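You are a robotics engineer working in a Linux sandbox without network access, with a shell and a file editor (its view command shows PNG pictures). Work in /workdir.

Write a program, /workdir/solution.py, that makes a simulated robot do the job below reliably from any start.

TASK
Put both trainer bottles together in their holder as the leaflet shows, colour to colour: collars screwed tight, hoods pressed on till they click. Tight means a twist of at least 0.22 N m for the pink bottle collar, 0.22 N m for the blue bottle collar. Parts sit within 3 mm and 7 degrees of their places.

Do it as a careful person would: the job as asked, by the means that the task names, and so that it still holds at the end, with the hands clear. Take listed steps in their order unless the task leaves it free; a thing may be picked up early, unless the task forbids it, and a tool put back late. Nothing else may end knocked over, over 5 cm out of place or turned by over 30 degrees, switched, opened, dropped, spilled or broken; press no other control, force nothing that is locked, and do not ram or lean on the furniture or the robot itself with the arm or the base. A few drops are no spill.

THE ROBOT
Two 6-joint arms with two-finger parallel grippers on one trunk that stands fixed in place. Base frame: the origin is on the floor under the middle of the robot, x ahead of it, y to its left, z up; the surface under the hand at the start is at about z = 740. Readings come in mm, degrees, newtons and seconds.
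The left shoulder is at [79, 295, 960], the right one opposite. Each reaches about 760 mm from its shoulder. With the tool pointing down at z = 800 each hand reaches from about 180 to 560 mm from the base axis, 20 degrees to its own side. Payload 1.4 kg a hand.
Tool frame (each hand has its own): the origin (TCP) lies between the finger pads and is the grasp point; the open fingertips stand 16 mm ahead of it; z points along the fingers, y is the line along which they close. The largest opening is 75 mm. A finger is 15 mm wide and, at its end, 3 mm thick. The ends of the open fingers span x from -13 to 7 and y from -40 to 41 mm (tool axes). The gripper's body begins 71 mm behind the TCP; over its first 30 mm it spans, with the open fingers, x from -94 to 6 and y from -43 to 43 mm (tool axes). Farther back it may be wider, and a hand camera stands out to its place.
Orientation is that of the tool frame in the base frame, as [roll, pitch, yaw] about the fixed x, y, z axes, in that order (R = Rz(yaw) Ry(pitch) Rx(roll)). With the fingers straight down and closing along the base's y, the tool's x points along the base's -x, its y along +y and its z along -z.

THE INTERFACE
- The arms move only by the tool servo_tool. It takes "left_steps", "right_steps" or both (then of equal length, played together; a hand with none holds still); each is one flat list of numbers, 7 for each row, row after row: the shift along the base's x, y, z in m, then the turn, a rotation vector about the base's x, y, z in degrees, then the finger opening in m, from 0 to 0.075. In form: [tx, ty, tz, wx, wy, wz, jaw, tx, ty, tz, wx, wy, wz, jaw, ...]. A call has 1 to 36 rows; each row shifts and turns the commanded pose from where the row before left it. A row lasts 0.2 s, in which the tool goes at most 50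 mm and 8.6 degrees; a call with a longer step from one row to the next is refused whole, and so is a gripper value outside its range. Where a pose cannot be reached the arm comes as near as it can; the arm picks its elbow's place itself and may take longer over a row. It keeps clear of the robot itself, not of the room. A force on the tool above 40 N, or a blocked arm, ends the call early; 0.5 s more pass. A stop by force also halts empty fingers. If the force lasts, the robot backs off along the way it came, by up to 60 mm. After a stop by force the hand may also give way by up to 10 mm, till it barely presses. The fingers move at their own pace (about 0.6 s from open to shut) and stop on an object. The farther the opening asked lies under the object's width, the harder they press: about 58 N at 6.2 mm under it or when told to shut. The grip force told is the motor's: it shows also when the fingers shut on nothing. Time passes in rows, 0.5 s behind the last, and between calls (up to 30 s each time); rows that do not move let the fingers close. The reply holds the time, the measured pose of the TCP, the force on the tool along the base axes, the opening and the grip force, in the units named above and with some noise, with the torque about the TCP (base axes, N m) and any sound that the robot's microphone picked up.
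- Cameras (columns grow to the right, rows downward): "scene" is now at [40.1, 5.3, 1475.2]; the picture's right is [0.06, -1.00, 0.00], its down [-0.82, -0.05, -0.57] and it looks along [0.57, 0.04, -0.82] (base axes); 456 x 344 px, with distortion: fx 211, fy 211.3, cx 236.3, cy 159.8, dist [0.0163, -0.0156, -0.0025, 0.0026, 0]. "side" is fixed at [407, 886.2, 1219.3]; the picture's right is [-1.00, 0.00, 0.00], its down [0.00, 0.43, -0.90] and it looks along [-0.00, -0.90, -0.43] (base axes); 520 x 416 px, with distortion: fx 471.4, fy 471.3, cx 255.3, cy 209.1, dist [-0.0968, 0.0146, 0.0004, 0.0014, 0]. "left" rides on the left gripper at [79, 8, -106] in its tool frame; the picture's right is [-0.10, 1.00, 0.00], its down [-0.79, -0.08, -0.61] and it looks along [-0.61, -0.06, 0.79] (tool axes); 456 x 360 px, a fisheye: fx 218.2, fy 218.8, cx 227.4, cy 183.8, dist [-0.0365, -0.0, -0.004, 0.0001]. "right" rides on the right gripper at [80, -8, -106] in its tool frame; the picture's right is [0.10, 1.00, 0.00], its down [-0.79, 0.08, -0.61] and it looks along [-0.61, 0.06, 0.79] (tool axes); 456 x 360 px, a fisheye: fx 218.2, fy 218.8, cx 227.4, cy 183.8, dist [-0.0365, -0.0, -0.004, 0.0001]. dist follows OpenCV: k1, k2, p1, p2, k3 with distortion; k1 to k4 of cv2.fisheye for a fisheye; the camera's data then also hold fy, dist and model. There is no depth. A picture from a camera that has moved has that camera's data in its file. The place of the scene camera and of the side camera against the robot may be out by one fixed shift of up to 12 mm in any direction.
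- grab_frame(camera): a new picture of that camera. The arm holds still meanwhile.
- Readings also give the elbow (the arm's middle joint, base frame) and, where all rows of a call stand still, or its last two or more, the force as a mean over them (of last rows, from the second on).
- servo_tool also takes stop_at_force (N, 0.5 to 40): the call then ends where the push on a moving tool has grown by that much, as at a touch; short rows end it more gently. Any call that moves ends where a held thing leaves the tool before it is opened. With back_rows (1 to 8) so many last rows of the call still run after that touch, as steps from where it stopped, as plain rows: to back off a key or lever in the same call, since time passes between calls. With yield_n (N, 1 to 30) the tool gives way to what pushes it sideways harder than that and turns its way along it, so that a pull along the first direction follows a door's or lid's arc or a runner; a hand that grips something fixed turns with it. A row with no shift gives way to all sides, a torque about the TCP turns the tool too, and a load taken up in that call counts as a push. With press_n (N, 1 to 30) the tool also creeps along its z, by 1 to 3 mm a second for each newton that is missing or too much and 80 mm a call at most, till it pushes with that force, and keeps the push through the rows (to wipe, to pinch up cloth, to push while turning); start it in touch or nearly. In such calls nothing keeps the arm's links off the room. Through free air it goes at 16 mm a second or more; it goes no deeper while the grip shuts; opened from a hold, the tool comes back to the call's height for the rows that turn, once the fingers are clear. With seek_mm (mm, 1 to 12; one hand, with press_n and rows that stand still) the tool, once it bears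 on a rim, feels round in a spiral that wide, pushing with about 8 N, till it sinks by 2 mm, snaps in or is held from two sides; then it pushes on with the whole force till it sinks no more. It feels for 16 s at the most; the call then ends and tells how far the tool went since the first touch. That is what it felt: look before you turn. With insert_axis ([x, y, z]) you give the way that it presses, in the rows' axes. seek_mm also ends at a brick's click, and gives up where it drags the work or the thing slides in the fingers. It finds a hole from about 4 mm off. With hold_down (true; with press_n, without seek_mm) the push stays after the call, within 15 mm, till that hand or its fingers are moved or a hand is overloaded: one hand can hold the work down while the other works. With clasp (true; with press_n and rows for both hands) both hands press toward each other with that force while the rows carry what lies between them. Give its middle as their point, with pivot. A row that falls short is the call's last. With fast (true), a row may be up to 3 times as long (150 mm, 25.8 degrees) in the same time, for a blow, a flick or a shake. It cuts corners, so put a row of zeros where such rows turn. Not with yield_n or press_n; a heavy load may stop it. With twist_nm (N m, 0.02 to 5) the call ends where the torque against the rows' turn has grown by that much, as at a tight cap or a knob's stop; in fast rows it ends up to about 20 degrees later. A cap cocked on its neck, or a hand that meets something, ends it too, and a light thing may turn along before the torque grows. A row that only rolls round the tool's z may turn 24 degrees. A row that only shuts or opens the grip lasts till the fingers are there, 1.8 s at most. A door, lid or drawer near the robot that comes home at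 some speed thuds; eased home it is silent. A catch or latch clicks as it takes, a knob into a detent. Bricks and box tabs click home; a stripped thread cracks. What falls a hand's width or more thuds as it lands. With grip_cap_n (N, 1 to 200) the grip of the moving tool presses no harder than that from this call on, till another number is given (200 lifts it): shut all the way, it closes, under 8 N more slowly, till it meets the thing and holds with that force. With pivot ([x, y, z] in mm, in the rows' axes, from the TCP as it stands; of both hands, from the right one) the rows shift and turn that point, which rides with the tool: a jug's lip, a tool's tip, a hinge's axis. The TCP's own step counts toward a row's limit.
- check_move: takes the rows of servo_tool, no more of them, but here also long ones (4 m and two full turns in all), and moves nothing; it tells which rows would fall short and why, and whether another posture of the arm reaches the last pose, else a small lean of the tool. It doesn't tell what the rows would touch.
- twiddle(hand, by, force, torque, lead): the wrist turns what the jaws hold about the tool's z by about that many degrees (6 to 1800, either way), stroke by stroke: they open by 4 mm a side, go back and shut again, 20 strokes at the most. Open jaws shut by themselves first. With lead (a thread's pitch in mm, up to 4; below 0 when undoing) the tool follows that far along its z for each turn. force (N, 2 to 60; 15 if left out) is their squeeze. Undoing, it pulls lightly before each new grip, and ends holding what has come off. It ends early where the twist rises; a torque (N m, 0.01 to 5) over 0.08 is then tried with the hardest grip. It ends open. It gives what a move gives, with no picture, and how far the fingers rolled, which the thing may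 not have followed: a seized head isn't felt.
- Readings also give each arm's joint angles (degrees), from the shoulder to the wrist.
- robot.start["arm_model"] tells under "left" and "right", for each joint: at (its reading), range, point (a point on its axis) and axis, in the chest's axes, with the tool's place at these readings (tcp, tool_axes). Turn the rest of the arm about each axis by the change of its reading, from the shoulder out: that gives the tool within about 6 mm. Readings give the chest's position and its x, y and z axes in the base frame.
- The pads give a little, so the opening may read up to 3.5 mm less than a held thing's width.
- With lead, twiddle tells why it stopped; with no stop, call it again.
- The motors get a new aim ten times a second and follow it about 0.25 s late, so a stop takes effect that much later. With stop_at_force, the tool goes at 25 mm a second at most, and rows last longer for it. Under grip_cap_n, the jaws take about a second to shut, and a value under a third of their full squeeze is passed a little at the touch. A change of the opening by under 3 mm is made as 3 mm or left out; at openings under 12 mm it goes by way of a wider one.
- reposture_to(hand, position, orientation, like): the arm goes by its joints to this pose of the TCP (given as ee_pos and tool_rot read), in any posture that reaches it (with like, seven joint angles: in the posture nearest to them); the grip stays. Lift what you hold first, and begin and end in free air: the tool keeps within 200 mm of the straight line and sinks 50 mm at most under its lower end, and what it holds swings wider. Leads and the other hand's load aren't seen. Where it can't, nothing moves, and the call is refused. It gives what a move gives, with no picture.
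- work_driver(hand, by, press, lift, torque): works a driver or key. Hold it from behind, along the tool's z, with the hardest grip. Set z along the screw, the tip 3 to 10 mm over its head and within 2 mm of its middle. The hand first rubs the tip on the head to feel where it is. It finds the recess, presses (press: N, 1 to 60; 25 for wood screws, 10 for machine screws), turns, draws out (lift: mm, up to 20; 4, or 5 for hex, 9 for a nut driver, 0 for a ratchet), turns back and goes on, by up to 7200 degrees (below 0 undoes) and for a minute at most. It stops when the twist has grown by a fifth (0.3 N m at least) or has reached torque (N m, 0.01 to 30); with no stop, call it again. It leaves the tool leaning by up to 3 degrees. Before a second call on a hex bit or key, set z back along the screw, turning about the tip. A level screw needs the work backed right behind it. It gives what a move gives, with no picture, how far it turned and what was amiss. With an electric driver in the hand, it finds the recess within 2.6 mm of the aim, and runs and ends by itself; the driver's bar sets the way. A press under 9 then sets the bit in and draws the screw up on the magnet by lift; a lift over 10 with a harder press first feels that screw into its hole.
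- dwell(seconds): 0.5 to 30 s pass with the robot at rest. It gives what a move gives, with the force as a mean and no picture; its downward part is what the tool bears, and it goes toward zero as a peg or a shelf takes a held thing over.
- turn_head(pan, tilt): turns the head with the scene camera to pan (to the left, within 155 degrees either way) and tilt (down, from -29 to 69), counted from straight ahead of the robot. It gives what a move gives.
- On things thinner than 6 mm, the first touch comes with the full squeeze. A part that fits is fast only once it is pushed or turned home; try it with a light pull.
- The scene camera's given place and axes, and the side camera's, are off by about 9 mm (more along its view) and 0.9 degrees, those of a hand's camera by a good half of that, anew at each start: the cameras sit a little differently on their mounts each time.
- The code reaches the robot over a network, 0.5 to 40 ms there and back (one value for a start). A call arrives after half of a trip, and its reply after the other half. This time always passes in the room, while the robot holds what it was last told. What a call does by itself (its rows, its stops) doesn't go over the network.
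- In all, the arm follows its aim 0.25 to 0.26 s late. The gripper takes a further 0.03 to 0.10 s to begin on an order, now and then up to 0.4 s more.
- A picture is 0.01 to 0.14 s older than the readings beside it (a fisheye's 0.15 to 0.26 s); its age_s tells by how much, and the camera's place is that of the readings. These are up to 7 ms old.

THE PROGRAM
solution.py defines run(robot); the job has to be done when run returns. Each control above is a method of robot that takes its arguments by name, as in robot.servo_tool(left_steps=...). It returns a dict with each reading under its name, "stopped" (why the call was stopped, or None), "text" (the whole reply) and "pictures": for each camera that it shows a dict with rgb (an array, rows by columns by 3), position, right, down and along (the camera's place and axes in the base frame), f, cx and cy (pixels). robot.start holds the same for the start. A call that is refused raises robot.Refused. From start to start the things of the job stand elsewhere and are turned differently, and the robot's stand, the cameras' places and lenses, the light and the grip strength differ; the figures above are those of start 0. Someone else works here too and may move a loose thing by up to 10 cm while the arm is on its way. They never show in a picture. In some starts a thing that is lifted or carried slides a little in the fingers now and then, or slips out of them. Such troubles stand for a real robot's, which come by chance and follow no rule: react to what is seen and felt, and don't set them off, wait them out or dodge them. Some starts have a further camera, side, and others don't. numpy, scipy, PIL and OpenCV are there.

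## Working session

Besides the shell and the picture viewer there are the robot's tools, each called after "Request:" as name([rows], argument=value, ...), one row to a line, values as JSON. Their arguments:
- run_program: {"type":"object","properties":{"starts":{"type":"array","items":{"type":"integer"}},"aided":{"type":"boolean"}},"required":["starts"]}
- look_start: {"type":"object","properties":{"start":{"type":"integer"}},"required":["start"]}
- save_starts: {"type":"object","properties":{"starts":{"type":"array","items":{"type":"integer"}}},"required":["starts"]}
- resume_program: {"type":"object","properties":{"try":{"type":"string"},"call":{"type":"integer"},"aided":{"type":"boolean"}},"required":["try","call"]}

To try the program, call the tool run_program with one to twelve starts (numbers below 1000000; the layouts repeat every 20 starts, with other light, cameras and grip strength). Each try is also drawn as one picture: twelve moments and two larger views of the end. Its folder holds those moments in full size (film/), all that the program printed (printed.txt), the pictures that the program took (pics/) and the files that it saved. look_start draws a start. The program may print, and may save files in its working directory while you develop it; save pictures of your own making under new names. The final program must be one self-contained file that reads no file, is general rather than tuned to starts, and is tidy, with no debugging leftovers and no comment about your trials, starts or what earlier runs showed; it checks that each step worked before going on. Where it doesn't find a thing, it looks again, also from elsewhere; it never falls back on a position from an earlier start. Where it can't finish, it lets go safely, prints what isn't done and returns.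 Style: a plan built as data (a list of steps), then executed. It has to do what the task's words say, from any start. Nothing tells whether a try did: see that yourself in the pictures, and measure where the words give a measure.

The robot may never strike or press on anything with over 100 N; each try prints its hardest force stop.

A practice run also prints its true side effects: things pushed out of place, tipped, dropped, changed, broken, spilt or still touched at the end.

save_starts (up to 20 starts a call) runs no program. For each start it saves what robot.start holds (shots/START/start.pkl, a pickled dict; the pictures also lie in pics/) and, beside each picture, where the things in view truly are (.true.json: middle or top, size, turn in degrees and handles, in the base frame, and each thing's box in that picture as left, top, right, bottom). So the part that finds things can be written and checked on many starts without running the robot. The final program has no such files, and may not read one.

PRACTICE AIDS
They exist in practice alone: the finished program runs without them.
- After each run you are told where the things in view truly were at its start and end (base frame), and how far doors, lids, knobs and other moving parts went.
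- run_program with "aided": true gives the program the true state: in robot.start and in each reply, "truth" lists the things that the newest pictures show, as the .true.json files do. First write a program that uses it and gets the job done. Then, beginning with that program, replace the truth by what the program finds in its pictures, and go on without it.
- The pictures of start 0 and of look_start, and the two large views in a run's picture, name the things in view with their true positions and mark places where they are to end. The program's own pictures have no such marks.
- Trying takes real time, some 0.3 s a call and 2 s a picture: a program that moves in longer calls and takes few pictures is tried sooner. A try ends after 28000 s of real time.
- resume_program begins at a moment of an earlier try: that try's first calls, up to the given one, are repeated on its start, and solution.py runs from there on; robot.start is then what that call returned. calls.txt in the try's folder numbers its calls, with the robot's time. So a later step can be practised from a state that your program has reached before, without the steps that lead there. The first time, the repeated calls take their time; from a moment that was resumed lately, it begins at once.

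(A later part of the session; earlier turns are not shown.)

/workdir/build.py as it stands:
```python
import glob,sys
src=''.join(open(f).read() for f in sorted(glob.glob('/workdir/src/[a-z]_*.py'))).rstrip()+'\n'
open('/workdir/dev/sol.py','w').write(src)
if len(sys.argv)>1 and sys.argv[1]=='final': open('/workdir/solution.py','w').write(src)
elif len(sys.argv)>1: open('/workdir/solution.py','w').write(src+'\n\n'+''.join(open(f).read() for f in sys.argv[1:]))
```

```bash
cd /workdir && ls && wc -l src/* dev/* && cat build.py && cat dev/hooks.py && cat dev/x5.py
```

```text
build.py
caltest.py
dev
e1.py
e2.py
e3.py
e4.py
e5.py
e6.py
ed.py
errfit.py
errfit2.py
fingfit.py
fitk.py
kin.py
lk.py
pics
runs
sfm.py
shapefit.py
shapefit2.py
shots
show.py
solution.py
src
start0
t_K.py
t_all.sh
t_ar.py
t_ar2.py
t_arm.py
t_body.py
t_calls.py
t_chk.py
t_chk2.py
t_chk3.py
t_col.py
t_col2.py
t_drift.py
t_find.py
t_hd.py
t_hd2.py
t_hold.py
t_hold2.py
t_hold3.py
t_ins.py
t_jump.py
t_k.py
t_lag.py
t_lag2.py
t_leaf.py
t_mock.py
t_moved.py
t_ov.py
t_plan.py
t_play.py
t_res.py
t_scr.py
t_sd.py
t_seat.py
t_stiff.py
t_stiff2.py
t_sv.py
t_sv2.py
t_two.py
t_wb.py
t_wf.py
t_wr.py
t_z.py
t_z2.py
t_zoom.py
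tl.py
up.py
v
    189 src/a_geometry.py
    242 src/b_arm.py
    302 src/c_shapes.py
    264 src/d_world.py
    364 src/e_planner.py
    213 src/f_rig.py
    422 src/g_skills.py
      0 dev/__pycache__
    106 dev/base.py
    105 dev/calib.py
     24 dev/cam.py
     76 dev/hooks.py
   1996 dev/sol.py
     37 dev/tools.py
    137 dev/track.py
     53 dev/x1.py
      6 dev/x2.py
     17 dev/x3.py
     28 dev/x4.py
     53 dev/x5.py
     21 dev/x6.py
   4655 totalwc: dev/__pycache__: Is a directory
```

```bash
cd /workdir && cat src/f_rig.py
```

```text
# ---------------------------------------------------------------- moving and looking

SURVEY = [(330, 330, 960, 0, 5), (300, 430, 955, -35, 25), (440, 400, 950, -75, 5),
          (420, 230, 955, -45, 35), (400, 135, 950, -10, 15), (330, 190, 960, 45, 20)]
SEARCH_SHIFTS = [(10., 0., 10.), (70., 20., 15.), (-30., 50., 10.)]
ROW_SHIFT, ROW_TURN, ROW_ELBOW, CALL_ROWS = 45., np.radians(8.), np.radians(4.), 36
MOST_LAG = np.repeat([np.radians(2.5), 5.], 3)
COMPLIANCE = 1 / np.array([600., 600., 350., 22., 22., 22.])


def between(a, b, count):
    """So many poses in even steps from a to b, without a."""
    gap = a.gap(b)
    return [a.nudged(gap * (k + 1) / count) for k in range(count)]


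def torques(hand, q):
    """N m on the joints for each newton that pushes the fingers upward."""
    tool, points, axes = forward(hand, q)
    return np.cross(axes, tool.apply(PINCH) - points)[:, 2] / 1000


class Rig:
    """The robot with what it knows: sends rows to the arms and feeds their pictures to the world."""

    def __init__(self, robot):
        self.robot, self.world = robot, World(robot.start)
        self.arms = self.world.arms
        self.aim = {hand: read_pose(robot.start, hand) for hand in SIDE}
        self.jaw = dict.fromkeys(SIDE, OPEN)
        self.reading, self.way_out, self.taken_from, self.heard = {}, {}, {}, ""
        self.tried = {part: [] for part in self.world.parts.values()}
        self.shifts = itertools.cycle(np.array(SEARCH_SHIFTS))
        self.note(robot.start)

    def note(self, reply):
        self.reading = {**self.reading, **reply}
        self.heard += str(reply.get("heard") or "")
        for hand, arm in self.arms.items():
            arm.q, arm.jaw = read_joints(self.reading, hand), self.reading[hand + "_gripper_width"]
            exact = inverse(hand, read_pose(self.reading, hand))
            if exact is not None and abs(exact - arm.q).max() < .003:
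                arm.q = exact

    def send(self, paths, rest=1, **options):
        """Plays each hand's poses (as the motors read them), then rests some rows; tells why it stopped, if it did."""
        lines = {hand: [self.aim[hand]] for hand in paths}
        for hand, line in lines.items():
            for pose in paths[hand]:
                gap = line[-1].gap(pose)
                line += between(line[-1], pose, int(max(norm(gap[3:]) / ROW_SHIFT, norm(gap[:3]) / ROW_TURN)) + 1)
        count = max(len(line) for line in lines.values()) - 1 + rest
        for first in range(0, count, CALL_ROWS):
            last = min(count, first + CALL_ROWS)
            stretches = {hand: (line + line[-1:] * count)[first:last + 1] for hand, line in lines.items()}
            reply = self.robot.servo_tool(**{hand + "_steps": self.rows(hand, stretches[hand]) for hand in paths},
                                          **options)
            self.note(reply)
            for hand, stretch in stretches.items():
                self.aim[hand] = self.reached(hand, stretch) if reply["stopped"] else stretch[-1]
            if reply["stopped"]:
                return reply["stopped"]
            if "out of reach" in reply["text"] and [hand for hand in paths if self.astray(hand)]:
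                return "out of reach"
        return None

    def rows(self, hand, poses):
        steps = [a.gap(b) for a, b in zip(poses, poses[1:])]
        return np.round([[*step[3:] / 1000, *np.degrees(step[:3]), self.jaw[hand] / 1000] for step in steps],
                        7).ravel().tolist()

    def reached(self, hand, poses):
        """A stop leaves the command on the rows' line, as far along as the tool got."""
        here = read_pose(self.reading, hand)
        return min(poses[:1] + [p for a, b in zip(poses, poses[1:]) for p in between(a, b, 8)], key=here.apart)

    def astray(self, hand):
        """Tells whether a free hand is farther from its aim than it can lag; if so, the aim is taken from the hand."""
        here = read_pose(self.reading, hand)
        lost = here.apart(self.aim[hand]) > 13
        if lost:
            self.aim[hand] = here
        return lost

    def sweep(self, hand, way):
        """Poses for the rows along a way of postures, gentle at both ends."""
        fine = np.concatenate([np.linspace(a, b, 16, endpoint=False) for a, b in zip(way, way[1:])] + [way[-1:]])
        poses = [forward(hand, q)[0] for q in fine]
        gaps = np.array([a.gap(b) for a, b in zip(poses, poses[1:])])
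        effort = np.max([norm(gaps[:, 3:]) / 40, norm(gaps[:, :3]) / np.radians(7.3),
                         abs(np.diff(fine, axis=0)).max(1) / np.radians(7)], 0)
        along = np.r_[0, np.cumsum(effort + 1e-9)]
        shares = np.r_[.45, np.ones(int(along[-1])), .6, .25].cumsum()
        marks = shares / shares[-1] * along[-1]
        return [forward(hand, np.array([np.interp(m, along, joint) for joint in fine.T]))[0] for m in marks]

    def postures(self, hand, pose):
        q = self.arms[hand].joints_for(pose)
        if joint_room(q) < -4:
            raise Stuck(f"out of the {hand} arm's reach")
        return q

    def withdraw(self, hand):
        """Takes a hand that is close to its work back the way it came."""
        if hand in self.way_out:
            self.glide(hand, self.way_out.pop(hand), pace=15)

    def travel(self, hand, goal):
        """Takes the arm to a posture by a free way, if need be after clearing the other arm away."""
        self.withdraw(hand)
        jaw, other = max(self.arms[hand].jaw, self.jaw[hand]), OTHER[hand]
        try:
            space = Space(self.world, hand, jaw)
            if space.clearance(goal) < min(5, Space(self.world, hand, jaw, others=[]).clearance(goal)):
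                raise Stuck("the other arm is in the way")
            way = space.route(goal)
        except Stuck:
            self.withdraw(other)
            self.follow(other, Space(self.world, other, OPEN).route(rest_posture(other)))
            way = Space(self.world, hand, jaw).route(goal)
        if norm(goal - way[0]) > .02:
            self.follow(hand, way)

    def follow(self, hand, way):
        stopped = self.send({hand: self.sweep(hand, way)})
        self.astray(hand)
        if stopped or norm(read_pose(self.reading, hand).p - forward(hand, way[-1])[0].p) > 25:
            raise Stuck(f"the {hand} arm did not get through: {stopped}")

    def lag(self, hand):
        """By how much the command has to lie beyond the tool, as far as that will last."""
        return .85 * np.clip(read_pose(self.reading, hand).gap(self.aim[hand]), -MOST_LAG, MOST_LAG)

    def glide(self, hand, *goals, pace=20., **options):
        """Moves the tool straight through true poses, pace mm a row, allowing for the arm's present lag."""
        line, lag, q = [self.aim[hand]], self.lag(hand), self.arms[hand].q
        for goal in goals:
            q, last = self.postures(hand, goal), q
            target = forward(hand, q)[0].nudged(lag)
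            rows = max(norm(target.p - line[-1].p) / pace, abs(q[2] - last[2]) / ROW_ELBOW)
            line += between(line[-1], target, int(rows) + 1)
        return self.send({hand: line[1:]}, **options)

    def sink(self, hand, goal):
        """Lowers the tool to a pose in short stages, till it is there or has twice been held up."""
        arm, stalls = self.arms[hand], 0
        while stalls < 2 and (above := arm.tool().p[2] - goal.p[2]) > 1.5:
            stage = [goal.moved(UP * height) for height in (above, max(above - 9, 0))]
            self.glide(hand, *stage, pace=3, stop_at_force=6)
            stalls += arm.tool().p[2] - goal.p[2] > above - 2.5

    def give(self, hand):
        """How far the joints give to a torque without their readings showing it."""
        return np.r_[0, self.arms[hand].x[Arm.SAG], 0]

    def bear(self, hand, stretches, push, **options):
        """Moves a hand that grips its work through stretches of true poses, one a row, pushing down with so many N.

        After each stretch it corrects the push by what it feels, and yields why it was stopped, if it was.
        """
        lag, more = self.lag(hand), 0.
        for stretch in stretches:
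            sag = (push + more) * COMPLIANCE + push * self.give(hand)
            postures = [self.postures(hand, pose) for pose in stretch]
            rows = [forward(hand, q - sag * torques(hand, q))[0].nudged(lag) for q in postures]
            yield self.send({hand: rows}, **options)
            more = np.clip(more + .6 * (push - self.reading[hand + "_contact_force"][2]), -5, 8)

    def relax(self, hand):
        """Takes the strain out of an arm, so that it doesn't spring when the fingers open."""
        self.send({hand: between(self.aim[hand], read_pose(self.reading, hand), 2)})

    def fingers(self, hand, jaw, force=None):
        self.jaw[hand] = jaw
        if self.send({hand: []}, rest=3, **({"grip_cap_n": force} if force else {})):
            self.send({hand: []}, rest=3)

    def shoot(self, hand):
        arm = self.arms[hand]
        return Shot(arm, self.robot.grab_frame(camera=hand)["pictures"][hand]["rgb"], arm.q, arm.jaw)

    def look(self, hand):
        return self.world.observe(self.shoot(hand))

    def tour(self, shift):
        """Pictures of the table from several sides, each hand over its own half."""
        shots = []
        for x, y, z, yaw, tilt in SURVEY:
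            goals = {}
            for hand, side in SIDE.items():
                place = (np.array([x, y, z + 100 * bool(load_balls(self.world, self.arms[hand]))]) + shift) * [1, side, 1]
                goal = inverse(hand, Pose(pointing(side * yaw, tilt), place))
                goals[hand] = goal if joint_room(goal) > 0 else self.arms[hand].q
            for hand in goals if self.world.known() and not shots else ():
                self.travel(hand, goals[hand])
            self.send({hand: self.sweep(hand, [self.arms[hand].q, goal]) for hand, goal in goals.items()})
            shots += [self.shoot(hand) for hand in SIDE]
        return shots

    def survey(self):
        """Looks the table over, calibrates the arms and finds the parts."""
        world, shots = self.world, self.tour(np.zeros(3))
        world.calibrate(shots)
        world.find(shots, list(world.parts.values()), standing, 8)
        for shot in shots:
            world.observe(shot)
        for kind in ("straw", "teat"):
            world.sort_by_colour(kind)
        world.note_fixtures()

    def search(self):
        """Looks the table over again, each time from other places."""
        self.world.recheck(self.tour(next(self.shifts)))
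```

```bash
cd /workdir && cat src/g_skills.py
```

```text
# ---------------------------------------------------------------- the job

IN_GRIP = np.r_[np.radians([1., 2., 1.5]), 1.3, .6, 1.3]
PITCH, TWIST, TWIST_GRIP, WRING_PUSH, WRINGS = 3., .48, 36, 6., 2
TURN_PUSH, PUSH_STEP, MOST_PUSH, PUSH_GRIP = 9., 4., 33., 36
MISSES = [(0, 0, 0), (0, 0, 0), (1.2, 0, 0), (-.6, 1, 0), (-.6, -1, 0), (0, 0, 0)]


class Worker(Rig):
    """The steps of the job and the moves that they are made of."""

    def watch(self, hands, *parts):
        """The best support for one of the parts in the hands' pictures; full if they can't show any."""
        return max((seen[part] for seen in map(self.look, hands) for part in parts if part in seen), default=1.)

    def offset(self, part):
        return part.pose.p - self.world.seat(part).p

    def squeezing(self, hand, width):
        return abs(self.arms[hand].jaw - width) < 5 and self.reading[hand + "_grip_force"] > 2

    def post(self, way, part):
        """Sets the other hand where its camera sees the seat and it is out of the way."""
        world, how, seat = self.world, HANDLING[part.kind], self.world.seat(part).p
        tools = [way.tool(seat + UP * rise) for rise in np.linspace(0, how.clear + 20, 6)]
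        tools += [way.tool(seat + UP * rise, turned) for turned in range(way.stroke, 0, -20) for rise in (0, 40)]
        visits = [self.postures(way.hand, tool) for tool in tools] + [self.arms[way.hand].q]
        stack, hand = [world.parts[part.colour, "well"], *world.stack(part.colour)], OTHER[way.hand]
        post = plan_view(world, hand, seat + UP * how.rim, heading(way.tool(seat, way.stroke / 2)), visits, stack)
        self.withdraw(hand)
        self.jaw[hand] = OPEN
        self.travel(hand, rest_posture(hand) if post is None else post)

    def still_there(self, hand, part):
        """Tells whether the hand's camera shows a standing part (or its stack) at its place, or a little beside it."""
        if part.fitted:
            return self.watch([hand], *self.world.stack(part.colour)) > SURE
        self.world.loosen([part], spread(1, 2, 2, 1))
        return (self.watch([hand], part) > SEEN
                or self.world.refit([self.shoot(hand)], part, [levelled(part.pose)], spread(1, 8, 6, 2), SEEN))

    def approach(self, hand, part, grip, way_in):
        """Brings the tool to a pose in a part's frame by sight, along the way in, or round the part if it is at it."""
        arm, stops = self.arms[hand], 0

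        def goal(share):
            return (levelled(part.pose) @ grip).moved(share * way_in)

        start, end = (wrap(heading(tool) - bearing(hand, part.pose.p), 360) for tool in (arm.tool(), goal(0)))
        angles = np.radians(np.linspace(start - end, 0, int(abs(end - start) / 7.7) + 2))
        swing = [goal(0).turned(rz(angle), part.pose.p).moved(3 * UP) for angle in angles]
        if hand in self.way_out and arm.tool().apart(swing[0]) < 12:
            self.glide(hand, *swing, pace=ROW_SHIFT)
        else:
            self.travel(hand, self.postures(hand, goal(1)))
            if not self.still_there(hand, part):
                raise Stuck(f"the {part} is not where it was")
            self.way_out[hand] = goal(1)
            self.glide(hand, goal(.5))
            if not self.still_there(hand, part):
                raise Stuck(f"the {part} is not where it was")
            stops += bool(self.glide(hand, goal(0), pace=10, stop_at_force=10))
        self.way_out[hand] = goal(1)
        self.look(hand)
        for _ in range(3):
            if stops < 2 and norm(arm.tool().p - goal(0).p) > 1.5:
                stops += bool(self.glide(hand, goal(0), stop_at_force=10))
        if norm(arm.tool().p - goal(0).p) > 6:
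            raise Stuck(f"the {hand} hand does not get to the {part}")

    def shut(self, hand, part, force):
        """Shuts the fingers on a part, higher up if they meet something wider."""
        width = HANDLING[part.kind].width
        for _ in range(3):
            if part.kind in SOFT:
                self.fingers(hand, width + 5, 200)
                self.fingers(hand, width - 3)
            else:
                self.fingers(hand, 0, force)
            if self.squeezing(hand, width):
                return
            wider = self.arms[hand].jaw > width
            self.fingers(hand, opening(part))
            if not wider:
                break
            self.glide(hand, self.arms[hand].tool().moved(2 * UP))
        raise Stuck(f"the fingers did not get the {part}")

    def grasp(self, hand, part, grip, rise, force):
        """Gets a part between the fingers; from then on it goes with the hand."""
        arm = self.arms[hand]
        self.jaw[hand] = opening(part)
        self.approach(hand, part, grip, rise * UP)
        self.shut(hand, part, force)
        place = arm.tool().inverse() @ part.pose
        place.p -= (place.apply(UP * HANDLING[part.kind].grasp)[1]) * np.array([0, 1, 0])
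        self.world.put(part, place, IN_GRIP, arm)

    def release(self, part, pose, deviations):
        hand = part.arm.hand
        self.fingers(hand, opening(part))
        self.world.put(part, pose, deviations)
        self.way_out[hand] = self.arms[hand].tool().moved(UP * (part.shape.top - HANDLING[part.kind].grasp + 30))

    def holding(self, part):
        """Tells by the fingers and by sight whether a part is still in the hand, and how it sits there."""
        hand, how = part.arm.hand, HANDLING[part.kind]
        if not self.squeezing(hand, how.width):
            return False
        self.world.loosen([part], IN_GRIP)
        if self.watch([hand], part) > SURE:
            return True
        tool = part.arm.tool()
        guesses = [part.pose.turned(expm(tool.R[:, 1] * np.radians(swing)), tool.apply(PINCH)).moved(-slid * UP)
                   for swing in (0, -12, 12, -25, 25) for slid in (0, 5, 10)]
        shots = [self.shoot(either) for either in SIDE]
        return (self.world.refit(shots, part, guesses, spread(5, 5, 4, 4), SURE)
                or self.world.refit(shots, part, guesses[:1], spread(3, 3, 2, 2), SEEN))

    def check_hold(self, part):
        if not self.holding(part):
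            raise Stuck(f"the {part} has left the hand")

    def hand_pose(self, part, height):
        """The tool pose that holds the part upright at a height over its seat."""
        seat, pose = self.world.seat(part), part.pose
        yaw = pose.yaw + (wrap(seat.yaw - pose.yaw, np.pi) if part.kind == "ring" else 0)
        return Pose(rz(yaw), seat.p + UP * height) @ part.place.inverse()

    def bring(self, part, height):
        """Moves a held part to a height over its seat and looks at it from both hands."""
        hand = part.arm.hand
        self.glide(hand, self.hand_pose(part, height), pace=10)
        if self.watch([hand, OTHER[hand]], part) < SURE:
            self.check_hold(part)

    def line_up(self, part, height, tolerance):
        for _ in range(3):
            self.bring(part, height)
            if norm(self.offset(part)[:2]) < tolerance and self.offset(part)[2] > height - 3 and part.pose.lean < 2:
                break

    def take(self, part):
        hand, tilt, grip = plan_take(self.world, part, self.tried[part])
        self.withdraw(hand)
        self.grasp(hand, part, grip, lift_of(self.world, part), HANDLING[part.kind].force)
        self.tried[part].append((hand, tilt))
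        self.withdraw(hand)
        self.check_hold(part)

    def carry(self, part):
        """Takes a held part to above its seat and makes sure that the seat is there."""
        world, hand = self.world, part.arm.hand
        way = plan_put(world, hand, part, part.place.inverse())
        if way.merit == -np.inf:
            self.put_back(part)
            raise Stuck(f"no way to the seat of the {part} with this grip")
        self.post(way, part)
        world.unsettle()
        host = [world.parts[part.colour, "well"], *world.stack(part.colour)][-1]
        seen = [self.look(OTHER[hand])]
        self.travel(hand, self.postures(hand, way.tool(world.seat(part).p + UP * (HANDLING[part.kind].clear + 20))))
        self.check_hold(part)
        seen.append(self.look(hand))
        if max((s[host] for s in seen if host in s), default=1) < SEEN:
            raise Stuck(f"the {host} is not where it was")
        return way

    def put_on(self, part):
        """Lines a held part up over its seat and lowers it; where it catches, it is lifted and aimed anew."""
        how, hand = HANDLING[part.kind], part.arm.hand
        self.way_out[hand] = self.hand_pose(part, how.clear + 20)
        if how.clear > how.mouth + 10:
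            self.line_up(part, how.clear + 5, 3)
        self.bring(part, how.mouth + 12)
        for miss in MISSES:
            self.line_up(part, how.mouth + 4, 1.4)
            self.sink(hand, self.hand_pose(part, how.drop).moved(miss))
            self.world.loosen([part], IN_GRIP)
            self.world.unsettle()
            self.watch(SIDE, part)
            if self.offset(part)[2] < how.rest:
                return
        raise Stuck(f"the {part} does not go on")

    def put_back(self, part):
        """Sets a held part down where it was taken from, or else where it is."""
        arm, rise = part.arm, HANDLING[part.kind].lift + 10
        goal = self.taken_from[part] @ part.place.inverse()
        try:
            self.travel(arm.hand, self.postures(arm.hand, goal.moved(UP * rise)))
        except Stuck:
            goal = arm.tool().moved(UP * (self.taken_from[part].p - part.pose.p))
        with suppress(Stuck):
            self.sink(arm.hand, goal)
        self.release(part, part.pose, spread(3, 3, 2, 2))

    def fit(self, part):
        """Step: puts a part on its seat; a collar is started on its thread and a hood is pressed till it clicks."""
        if not part.arm:
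            self.taken_from[part] = levelled(part.pose)
            self.take(part)
        way = self.carry(part)
        self.heard = ""
        self.put_on(part)
        if part.kind == "hood":
            self.press(part)
        part.fitted, hand, seat = True, way.hand, self.world.seat(part).p
        if part.kind == "collar":
            return self.twist(part, way.stroke, TURN_PUSH)
        self.release(part, Pose(part.pose.R, np.r_[part.pose.p[:2], seat[2]]), spread(3, 3, 1.5, 2))
        self.withdraw(hand)
        support, offset = self.watch(SIDE, part), self.offset(part)
        if part.kind != "hood" and (support < SEEN or norm(offset[:2]) > 2.6 or offset[2] > 3.5 or part.pose.lean > 6):
            part.fitted = False
            raise Stuck(f"the {part} does not sit right")

    def press(self, hood):
        """Pushes a held hood down till it clicks. The soft wrist would slide it aside, which each step makes up for."""
        hand = hood.arm.hand
        self.fingers(hand, 0, PUSH_GRIP)
        q = self.postures(hand, self.hand_pose(hood, self.offset(hood)[2]))
        unseen = self.give(hand) * torques(hand, q)
        step = forward(hand, q)[0].gap(forward(hand, q - PUSH_STEP * (COMPLIANCE * torques(hand, q) + unseen))[0])
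        for _ in range(14):
            push = self.reading[hand + "_contact_force"][2]
            if "snap" in self.heard or push > MOST_PUSH or self.offset(hood)[2] < -6:
                break
            aside = read_pose(self.reading, hand).gap(forward(hand, q - push * unseen)[0]) * [1, 1, 1, 1, 1, 0]
            self.send({hand: between(self.aim[hand], self.aim[hand].nudged(step + .8 * aside), 2)}, rest=2)
        self.relax(hand)
        self.world.unsettle()
        if "snap" not in self.heard:
            raise Stuck(f"the {hood} has not clicked")

    def spiral(self, collar, degrees, pace):
        """The tool's poses for turning a held collar clockwise down its thread."""
        height, axis = self.offset(collar)[2], self.world.seat(collar).p
        start, angles = self.hand_pose(collar, height), np.linspace(0, degrees, int(degrees / pace) + 2)
        return [start.turned(rz(-np.radians(a)), axis).moved(-UP * np.clip(height, 0, PITCH * a / 360)) for a in angles]

    def let_collar_go(self, collar):
        pose = upright(self.world.seat(collar).p + UP * max(self.offset(collar)[2], 0))
        self.relax(collar.arm.hand)
        self.release(collar, pose, spread(.5, 1, .5, 1.2))
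        self.world.unsettle(2)

    def twist(self, collar, degrees, push):
        """Turns a held collar and lets it go; the push keeps the bottle from turning while the thread runs freely."""
        path = self.spiral(collar, degrees, 7.7)
        stretches = [path[:2]] + [path[k:k + 7] for k in range(2, len(path), 7)]
        for stopped in self.bear(collar.arm.hand, stretches, push, twist_nm=.3):
            if stopped:
                break
        self.let_collar_go(collar)

    def grasp_collar(self, collar, way, turned=0.):
        grip = levelled(collar.pose).inverse() @ way.tool(collar.pose.p, turned)
        self.grasp(way.hand, collar, grip, 45, TWIST_GRIP)

    def handles(self, colour, hand):
        """The direction of a ring's handles in degrees, by sight; if they hardly show, a hand looks from elsewhere."""
        world, ring = self.world, self.world.parts[colour, "ring"]
        for attempt, least in enumerate((SURE, SURE, SEEN)):
            if attempt:
                seat, stack = world.seat(ring).p, [world.parts[colour, "well"], *world.stack(colour)]
                sight = np.degrees(azimuth(seat - self.arms[hand].camera().p))
                post = plan_view(world, hand, seat - 20 * UP, sight, None, stack)
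                self.travel(hand, rest_posture(hand) if post is None else post)
            shots = [self.shoot(either) for either in SIDE]
            for shot in shots:
                world.observe(shot, [part for part in world.known() if part is not ring])
            guesses = [upright(world.seat(ring).p, degrees) for degrees in range(0, 180, 6)]
            if world.refit(shots, ring, guesses, spread(1, 6, 1.5, 1.5), least):
                for shot in shots:
                    world.observe(shot, [ring])
                return np.degrees(ring.pose.yaw)
        raise Stuck(f"the handles of the {ring} don't show")

    def screw_down(self, collar):
        """Step: screws a collar down till the bottle turns along with it."""
        way = plan_strokes(self.world, collar)
        self.post(way, collar)
        before = self.handles(collar.colour, way.hand)
        for _ in range(int(1400 / way.stroke)):
            self.grasp_collar(collar, way)
            self.twist(collar, way.stroke, TURN_PUSH)
            after = self.handles(collar.colour, way.hand)
            if (before - after + 15) % 180 - 15 > .7 * way.stroke and self.offset(collar)[2] < 2:
                return
            before = after
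        if self.offset(collar)[2] > 2:
            raise Stuck(f"the {collar} does not go down its thread")

    def turn_bottle(self, collar, direction, tolerance):
        """Turns a bottle by its collar, always the tightening way, till the handles point in a direction (degrees)."""
        way = plan_strokes(self.world, collar)
        for stroke in range(12):
            error = (self.handles(collar.colour, way.hand) - direction + tolerance) % 180 - tolerance
            if error < tolerance:
                return
            if not stroke:
                self.post(way, collar)
            turn = min(error, way.stroke)
            self.grasp_collar(collar, way, (way.stroke - turn) / 2)
            self.twist(collar, turn, 2)
        raise Stuck(f"the {collar.colour} bottle does not turn as it should")

    def torque(self, hand, axis):
        """The twist on a hand about an upright line, N m."""
        lever = (self.arms[hand].tool().p - axis) / 1000
        return self.reading[hand + "_wrist_torque"][2] + np.cross(lever, self.reading[hand + "_contact_force"])[2]

    def tighten(self, collar):
        """Step: one hand holds the bottle while the other one tightens its collar, till it stays tight."""
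        world, bottle = self.world, self.world.parts[collar.colour, "bottle"]
        hold, way = plan_tightening(world, collar)
        self.turn_bottle(collar, hold.spin, 10)
        for hand in SIDE:
            self.withdraw(hand)
            self.jaw[hand] = opening(collar)
        self.travel(way.hand, self.postures(way.hand, way.tool(collar.pose.p + 45 * UP)))
        tool = hold.tool(bottle.pose.p)
        self.approach(hold.hand, bottle, levelled(bottle.pose).inverse() @ tool, -SIDE_APPROACH * tool.R[:, 2])
        self.shut(hold.hand, bottle, TWIST_GRIP)
        world.unsettle()
        firm = 0
        for _ in range(12):
            self.grasp_collar(collar, way)
            firm = firm + 1 if self.wring(collar, way) else 0
            self.let_collar_go(collar)
            if firm == WRINGS:
                self.fingers(hold.hand, opening(bottle))
                self.withdraw(way.hand)
                return self.withdraw(hold.hand)
        raise Stuck(f"the {collar} does not get tight")

    def wring(self, collar, way):
        """Turns a held collar on in small steps; tells whether both hands feel the full twist."""
        axis = self.world.seat(collar).p
        for _ in self.bear(way.hand, [[tool] for tool in self.spiral(collar, way.stroke, 1.5)], WRING_PUSH, rest=3):
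            if min(self.torque(way.hand, axis), -self.torque(OTHER[way.hand], axis)) > TWIST:
                return True
        return False

    def align(self, ring):
        """Step: turns a bottle till its handles lie along the holder."""
        collar = self.world.parts[ring.colour, "collar"]
        self.turn_bottle(collar, np.degrees(self.world.seat(ring).yaw), 2.5)

    def check(self, hood):
        """Step: makes sure that a finished bottle still wears its hood and has its handles along the holder."""
        collar = self.world.parts[hood.colour, "collar"]
        self.post(plan_strokes(self.world, collar), collar)
        self.world.unsettle()
        if self.watch(SIDE, hood) < SEEN:
            raise Stuck(f"the {hood} is not on its bottle")
        self.turn_bottle(collar, np.degrees(self.world.seat(hood).yaw), 4)

    def recover(self):
        """After a mishap: keeps what is safely in a hand, lets go of the rest, and looks where things are."""
        for part in self.world.known():
            if part.arm and part.fitted:
                self.let_collar_go(part)
            elif part.arm and not self.squeezing(part.arm.hand, HANDLING[part.kind].width):
                self.fingers(part.arm.hand, OPEN)
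                part.place = part.arm = None
        for hand, arm in self.arms.items():
            if not load_balls(self.world, arm) and self.jaw[hand] == 0 and arm.jaw > 5:
                self.fingers(hand, min(OPEN, arm.jaw + 15))
        for hand in SIDE:
            self.withdraw(hand)
        self.search()

    def finish(self):
        """Sets down whatever is still in a hand and takes both hands clear."""
        for part in self.world.known():
            if part.arm:
                self.put_back(part)
        for hand in SIDE:
            self.withdraw(hand)
        for hand in SIDE:
            self.travel(hand, rest_posture(hand))


PLAN = ([("fit", colour, kind) for kind in ("bottle", "ring", "straw", "teat") for colour in COLOURS]
        + [(action, colour, kind) for colour in COLOURS
           for action, kind in (("fit", "collar"), ("screw_down", "collar"), ("tighten", "collar"), ("align", "ring"))]
        + [(action, colour, "hood") for action in ("fit", "check") for colour in COLOURS])
TRIES = 5


def execute(worker, plan, done):
    """Works through the plan. A step that fails is tried again, and so is one whose part has come off."""
    parts, failures = worker.world.parts, dict.fromkeys(plan, 0)
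    while len(done) < len(plan) and max(failures.values()) < TRIES:
        step = action, colour, kind = next(step for step in plan if step not in done)
        try:
            if failures[step]:
                worker.recover()
                done -= {other for other in done if not parts[other[1:]].fitted}
                if step != next(other for other in plan if other not in done):
                    continue
            for part in (parts[colour, kind], parts["pink", "well"], parts["blue", "well"]):
                if part.place is None:
                    raise Stuck(f"the {part} has not been found")
            getattr(worker, action)(parts[colour, kind])
            done.add(step)
        except Exception as trouble:
            failures[step] += 1
            print(f"{action} {colour} {kind}: {trouble}")


def run(robot):
    worker, done = Worker(robot), set()
    for phase in (worker.survey, lambda: execute(worker, PLAN, done), worker.finish):
        try:
            phase()
        except Exception as trouble:
            print(f"Held up: {trouble}")
    left = [" ".join(step).replace("_", " ") for step in PLAN if step not in done]
    print("Not done: " + ", ".join(left) if left else "Both bottles are put together.")
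```

```bash
cd /workdir && cat build.py; cat dev/hooks.py; cat dev/x5.py; cat dev/x6.py; cat /tmp/t_dev.py; cat t_all.sh; cat ed.py
```

```text
import glob,sys
src=''.join(open(f).read() for f in sorted(glob.glob('/workdir/src/[a-z]_*.py'))).rstrip()+'\n'
open('/workdir/dev/sol.py','w').write(src)
if len(sys.argv)>1 and sys.argv[1]=='final': open('/workdir/solution.py','w').write(src)
elif len(sys.argv)>1: open('/workdir/solution.py','w').write(src+'\n\n'+''.join(open(f).read() for f in sys.argv[1:]))
# ---- development harness
import pickle, os, time, sys, traceback
np.set_printoptions(precision=1, suppress=True, linewidth=200)
def P(*a):
    with open('out.txt','a') as f: print(*a,file=f)
class Proxy:
    """Counts the calls and logs them."""
    def __init__(s,robot,n=0): s.r=robot; s.start=robot.start; s.Refused=robot.Refused; s.n=n; s.truth=None; s.t=0; pickle.dump(robot.start,open('start.pkl','wb'))
    def __getattr__(s,name):
        def call(**kw):
            r=getattr(s.r,name)(**kw); s.n+=1
            if r.get('truth'): s.truth=r['truth']
            s.t=r.get('time_s',s.t)
            e={k:v for k,v in r.items() if k not in('pictures','text','arm_model')}
            if name=='grab_frame': e['png']=cv2.imencode('.png',r['pictures'][kw['camera']]['rgb'])[1]
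            else: e['text']=r.get('text')
            with open('calls.pkl','ab') as f: pickle.dump((s.n,name,kw,e),f)
            if r.get('stopped'): P('   STOP',s.n,r['stopped'])
            if r.get('heard'): P('   HEARD',s.n,r['heard'])
            if name!='grab_frame':
                odd=[l for l in (r.get('text') or '').split('\n') if not l.startswith(('left_','right_','time_s','chest','head pan','stops so far','left joints','right joints','heard'))]
                if odd: P('   TEXT',s.n,odd)
            return r
        return call
def freeze(w):
    return dict(x={h:a.x.copy() for h,a in w.arms.items()},q={h:(a.q.copy(),a.jaw) for h,a in w.arms.items()},cov=w.cov.astype(np.float64),last={a.hand:q for a,q in w.last_seen.items()},
        parts={k:(None if p.place is None else (p.place.R.copy(),p.place.p.copy()),p.arm.hand if p.arm else None,p.fitted,w.slot[p].start) for k,p in w.parts.items()},
        stands={(p.colour,p.kind):s for p,s in w.stands.items()},back=w.back,trays={c:(t.R,t.p) for c,t in w.trays.items()},wb={h:a.white_balance for h,a in w.arms.items()},mount={h:(a.nominal_mount.R,a.nominal_mount.p) for h,a in w.arms.items()})
def thaw(w,d):
    for h,a in w.arms.items():
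        a.x=d['x'][h].copy(); a.q,a.jaw=d['q'][h]; a.white_balance=d['wb'][h]; a.nominal_mount=Pose(*d['mount'][h]); w.last_seen[a]=d['last'][h]
    for k,p in w.parts.items():
        pl,h,p.fitted,st=d['parts'][k]; p.place=None if pl is None else Pose(pl[0].copy(),pl[1].copy()); p.arm=w.arms[h] if h else None; w.slot[p]=slice(st,st+6)
    if d['cov'] is not None: w.cov=d['cov'].copy()
    w.stands={w.parts[k]:s for k,s in d['stands'].items()}; w.back=d['back']; w.trays={c:Pose(*t) for c,t in d.get('trays',{}).items()}
def truth_of(T,part):
    key={'well':'holder','teat':'wide teat','straw':'straw','bottle':part.colour+' trainer','ring':part.colour+' handle','collar':part.colour+' bottle collar','hood':part.colour+' teat hood'}[part.kind]
    T=[t for t in T or [] if key in t['name']]
    if not T: return None
    t=min(T,key=lambda t:norm(np.array(t['centre'])-part.pose.p)); c=np.array(t['centre'],float)
    if part.kind=='well': c=c+rz(np.radians(t['yaw']))[:,0]*(-65 if part.colour=='pink' else 65)
    return c,t
class Dev:
    def save_state(s,tag):
        pickle.dump(dict(n=s.robot.n,world=freeze(s.world),aim={h:(a.R,a.p) for h,a in s.aim.items()},jaw=dict(s.jaw),way_out={h:(a.R,a.p) for h,a in s.way_out.items()},taken={(p.colour,p.kind):(a.R,a.p) for p,a in s.taken_from.items()},heard=s.heard,extra=getattr(s,'extra',None)),open(f'state_{tag}.pkl','wb')); P(f'#### state {tag} call {s.robot.n} t={s.robot.t}')
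    def load_state(s,path):
        d=pickle.load(open(path,'rb')); thaw(s.world,d['world']); s.aim={h:Pose(*a) for h,a in d['aim'].items()}; s.jaw=d['jaw']; s.robot.n=d['n']; s.extra=d['extra']; s.note(s.robot.start)
        s.way_out={h:Pose(*a) for h,a in d.get('way_out',{}).items()}; s.taken_from={s.world.parts[k]:Pose(*a) for k,a in d.get('taken',{}).items()}; s.heard=d.get('heard','')
    def look(s,hand):
        shot=s.shoot(hand); before=freeze(s.world); before['cov']=before['cov'].astype(np.float32); sup=s.world.observe(shot); after=freeze(s.world); after['cov']=None
        with open('looks.pkl','ab') as f: pickle.dump((s.robot.n,hand,before,after,{(p.colour,p.kind):v for p,v in sup.items()}),f)
        txt=''
        for p in s.world.known():
            if p.arm and all(q.place is not None for q in s.world.parts.values() if q.kind in('well','bottle')):
                seat=s.world.seat(p); txt+=f' | held {p.kind} {sup.get(p,-1):.2f} in {p.place.p} lean {p.pose.lean:.1f} off {p.pose.p-seat.p}'
                a,b=truth_of(s.robot.truth,p),truth_of(s.robot.truth,s.world.parts[p.colour,'well' if p.kind=='bottle' else 'bottle'])
                if a and b: txt+=f" true {(a[0]-b[0])[:2]} z{a[1]['foot_top_z']} t{a[1]['tilt']}"
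        P(f'  look {s.robot.n} {hand[0]}',' '.join(f'{p.colour[0]}{p.kind[:2]}{v*10:.0f}' for p,v in sup.items()),txt)
        return sup
    def report(s,colour=None):
        for p in s.world.known():
            a=truth_of(s.robot.truth,p)
            if colour is None or p.colour==colour and (p.fitted or p.kind=='well'):
                P('     ',p,p.pose.p,f'lean {p.pose.lean:.1f} yaw {np.degrees(p.pose.yaw):.0f}',*(() if a is None else ('true',a[0],a[1]['foot_top_z'],a[1]['yaw'],a[1]['tilt'])))
    def status(s,hand,tag=''):
        m=read_pose(s.reading,hand); g=m.gap(s.aim[hand]); r=s.reading
        P(f'   {tag} n{s.robot.n} z {s.arms[hand].tool().p[2]:.1f} lag {g[3:]} {np.degrees(g[:3])} F {r[hand+"_contact_force"]} T {r[hand+"_wrist_torque"]} w {r[hand+"_gripper_width"]} g {r[hand+"_grip_force"]}')
    def yaws(s,c,kinds=KINDS):
        out=''
        for k in kinds:
            p=s.world.parts[c,k]; a=p.place is not None and truth_of(s.robot.truth,p)
            if a and (p.fitted or p.arm or k=='well'): out+=f" {k[:2]} {a[0]} y{a[1]['yaw']:.0f} t{a[1]['tilt']}"
        P('     T',out)
def resumed(cls,robot,d,tag):
    now=robot.start; p=Proxy(robot); p.start=pickle.load(open(f'/workdir/runs/{d}/start.pkl','rb')); pickle.dump(p.start,open('start.pkl','wb'))
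    s=cls(p); p.start=now; s.load_state(f'/workdir/runs/{d}/state_{tag}.pkl'); return s
HALF=True; CAP=760; TRIES=3
class Late(Exception): pass
class X(Dev,Worker):
    pressing=False
    def send(s,paths,rest=1,**kw):
        if s.robot.t>CAP: raise Late()
        r=Worker.send(s,paths,rest,**kw)
        if s.pressing:
            for h in paths: s.status(h,'press')
        return r
    def fingers(s,hand,jaw,force=None):
        Worker.fingers(s,hand,jaw,force); s.status(hand,f'fingers {hand} {jaw} {force}')
    def sink(s,hand,goal):
        Worker.sink(s,hand,goal); s.status(hand,f'sunk to {goal.p[2]:.1f}')
    def press(s,hood):
        s.pressing=True; hand=hood.arm.hand
        try: Worker.press(s,hood)
        finally: s.pressing=False; s.shoot(OTHER[hand]); s.yaws(hood.colour,('well','bottle','collar','hood'))
    def handles(s,colour):
        y=Worker.handles(s,colour); P('  handles',round(y,1)); s.yaws(colour,('well','bottle','ring','teat','collar')); return y
    def twist(s,collar,degrees,push):
        h=collar.arm.hand
        s.trace(h,s.spiral(collar,degrees,7.7),push,twist_nm=.3); s.status(h,f'twisted {degrees:.0f}'); s.let_collar_go(collar)
    def wring(s,collar,way):
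        axis=s.world.seat(collar).p; o=OTHER[way.hand]; log=[(round(s.torque(way.hand,axis),2),round(-s.torque(o,axis),2))]; tight=False
        path=s.spiral(collar,way.stroke,2); s.shoot(way.hand); s.yaws(collar.colour,('bottle','ring','teat','collar'))
        for k,tool in enumerate(path):
            s.trace(way.hand,[tool],rest=3); log.append((round(s.torque(way.hand,axis),2),round(-s.torque(o,axis),2)))
            if min(s.torque(way.hand,axis),-s.torque(o,axis))>TWIST: tight=True; break
        P('  wring',way.hand,[(float(a),float(b)) for a,b in log],tight); s.shoot(way.hand); s.yaws(collar.colour,('bottle','ring','teat','collar'))
        return tight
    def recover(s):
        P('  RECOVER',s.robot.n); Worker.recover(s); s.report()
def logged(name):
    def f(s,part):
        P(f'===== {name} {part} call {s.robot.n} t={s.robot.t} cpu={time.process_time():.0f}')
        try: getattr(Worker,name)(s,part)
        except (Stuck,s.robot.Refused) as e: P('  FAIL',name,part,e); s.save_state(f'fail_{name}_{part.colour}_{part.kind}_{s.robot.n}'); raise
        s.yaws(part.colour); s.save_state(f'{name}_{part.colour}_{part.kind}')
    return f
for _n in ('fit','screw_down','tighten','align','check'): setattr(X,_n,logged(_n))
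X.retighten=logged('tighten')
def run(robot):
    s,done=X(Proxy(robot)),set()
    colour=COLOURS[int(os.getcwd()[-1])%2] if os.getcwd()[-1].isdigit() else 'pink'
    plan=[p for p in PLAN if p[1]==colour or p[2]=='bottle']+[('retighten',colour,'collar')] if HALF else PLAN
    try:
        s.survey(); s.save_state('survey'); s.report()
        execute(s,plan,done)
        s.finish()
    except Late: print('late')
    except Exception: P(traceback.format_exc()); print(traceback.format_exc()[-300:])
    print('left',len(plan)-len(done),'t',s.robot.t,'calls',s.robot.n)
def run(robot):
    s=Worker(robot); rng=np.random.default_rng(int(os.getcwd()[-2:])); out=[]; t0=time.time()
    hand='right' if int(os.getcwd()[-2:])%2 else 'left'; o=OTHER[hand]
    far=rest_posture(o).copy(); far[0]*=3
    s.follow(o,[s.arms[o].q,far]); s.follow(hand,[s.arms[hand].q,rest_posture(hand)])
    arm=s.arms[hand]; body=gripper_balls(OPEN); q0=inverse(hand,s.aim[hand])
    while len(out)<170 and time.time()-t0<420:
        q=rng.uniform(JOINT_LOW+.05,JOINT_HIGH-.05); q[0]=rng.uniform(-1.6,1.6)
        t,pts,_=forward(hand,q); B=placed(t,body); L=link_balls(arm,q)
        if (B[:,2]-B[:,3]).min()<750 or t.p[2]>1150 or t.p[0]<120: continue
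        own=gap(B,L[:5]); x,y,z,r=np.r_[B,L[-2:]].T; plat=(np.maximum(x-PLATFORM_EDGE,z-PLATFORM_TOP)-r).min()
        if not (own<30 if len(out)%3 else -40<plat<10): continue
        if min(own,plat)<-45: continue
        qs=[q0+(q-q0)*k for k in np.r_[np.linspace(0,.6,12)[1:],np.linspace(.6,1,26)[1:]]]
        poses=[s.aim[hand]]+[forward(hand,x)[0] for x in qs]
        rows=[float(v) for a,b in zip(poses,poses[1:]) for g in [a.gap(b)] for v in (*g[3:]/1000,*np.degrees(g[:3]),.075)]
        t1=time.time()
        try: r=robot.check_move(**{hand+'_steps':rows})
        except robot.Refused as e: r=dict(text='REFUSED '+str(e))
        out.append((hand,qs,{k:v for k,v in r.items() if k!='pictures'},time.time()-t1)); pickle.dump(out,open('checks.pkl','wb'))
    print(len(out),time.time()-t0)
import sys,os; sys.path.insert(0,'/workdir'); sys.argv=['x','0']
import importlib.util
spec=importlib.util.spec_from_file_location('sol','/workdir/solution.py'); m=importlib.util.module_from_spec(spec); sys.modules['sol']=m; spec.loader.exec_module(m)
import t_mock as M
def hook(mm): os.makedirs('/tmp/devrun3',exist_ok=True); os.chdir('/tmp/devrun3')
M.main(3,[0,0],hook)
cd /workdir; rm -rf /tmp/mock; mkdir -p /tmp/mock; export OMP_NUM_THREADS=1 OPENBLAS_NUM_THREADS=1
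(seq 0 19 | xargs -P2 -I{} sh -c 'python3 t_mock.py {} > /tmp/mock/{}.txt 2>&1'); for i in $(seq 0 19); do sed 's/np.float64//g;s/array//g' /tmp/mock/$i.txt | grep -v "^Both" | tail -6 | tr '\n' ' ' | cut -c1-400; echo; done
def sub(f,*pairs):
    s=open(f).read()
    for a,b in pairs:
        assert s.count(a)==1,(f,a,s.count(a))
        s=s.replace(a,b)
    open(f,'w').write(s)
def span(f,a,b,new):
    s=open(f).read(); i=s.index(a); j=s.index(b,i) if b else len(s)
    open(f,'w').write(s[:i]+new+s[j:])
```

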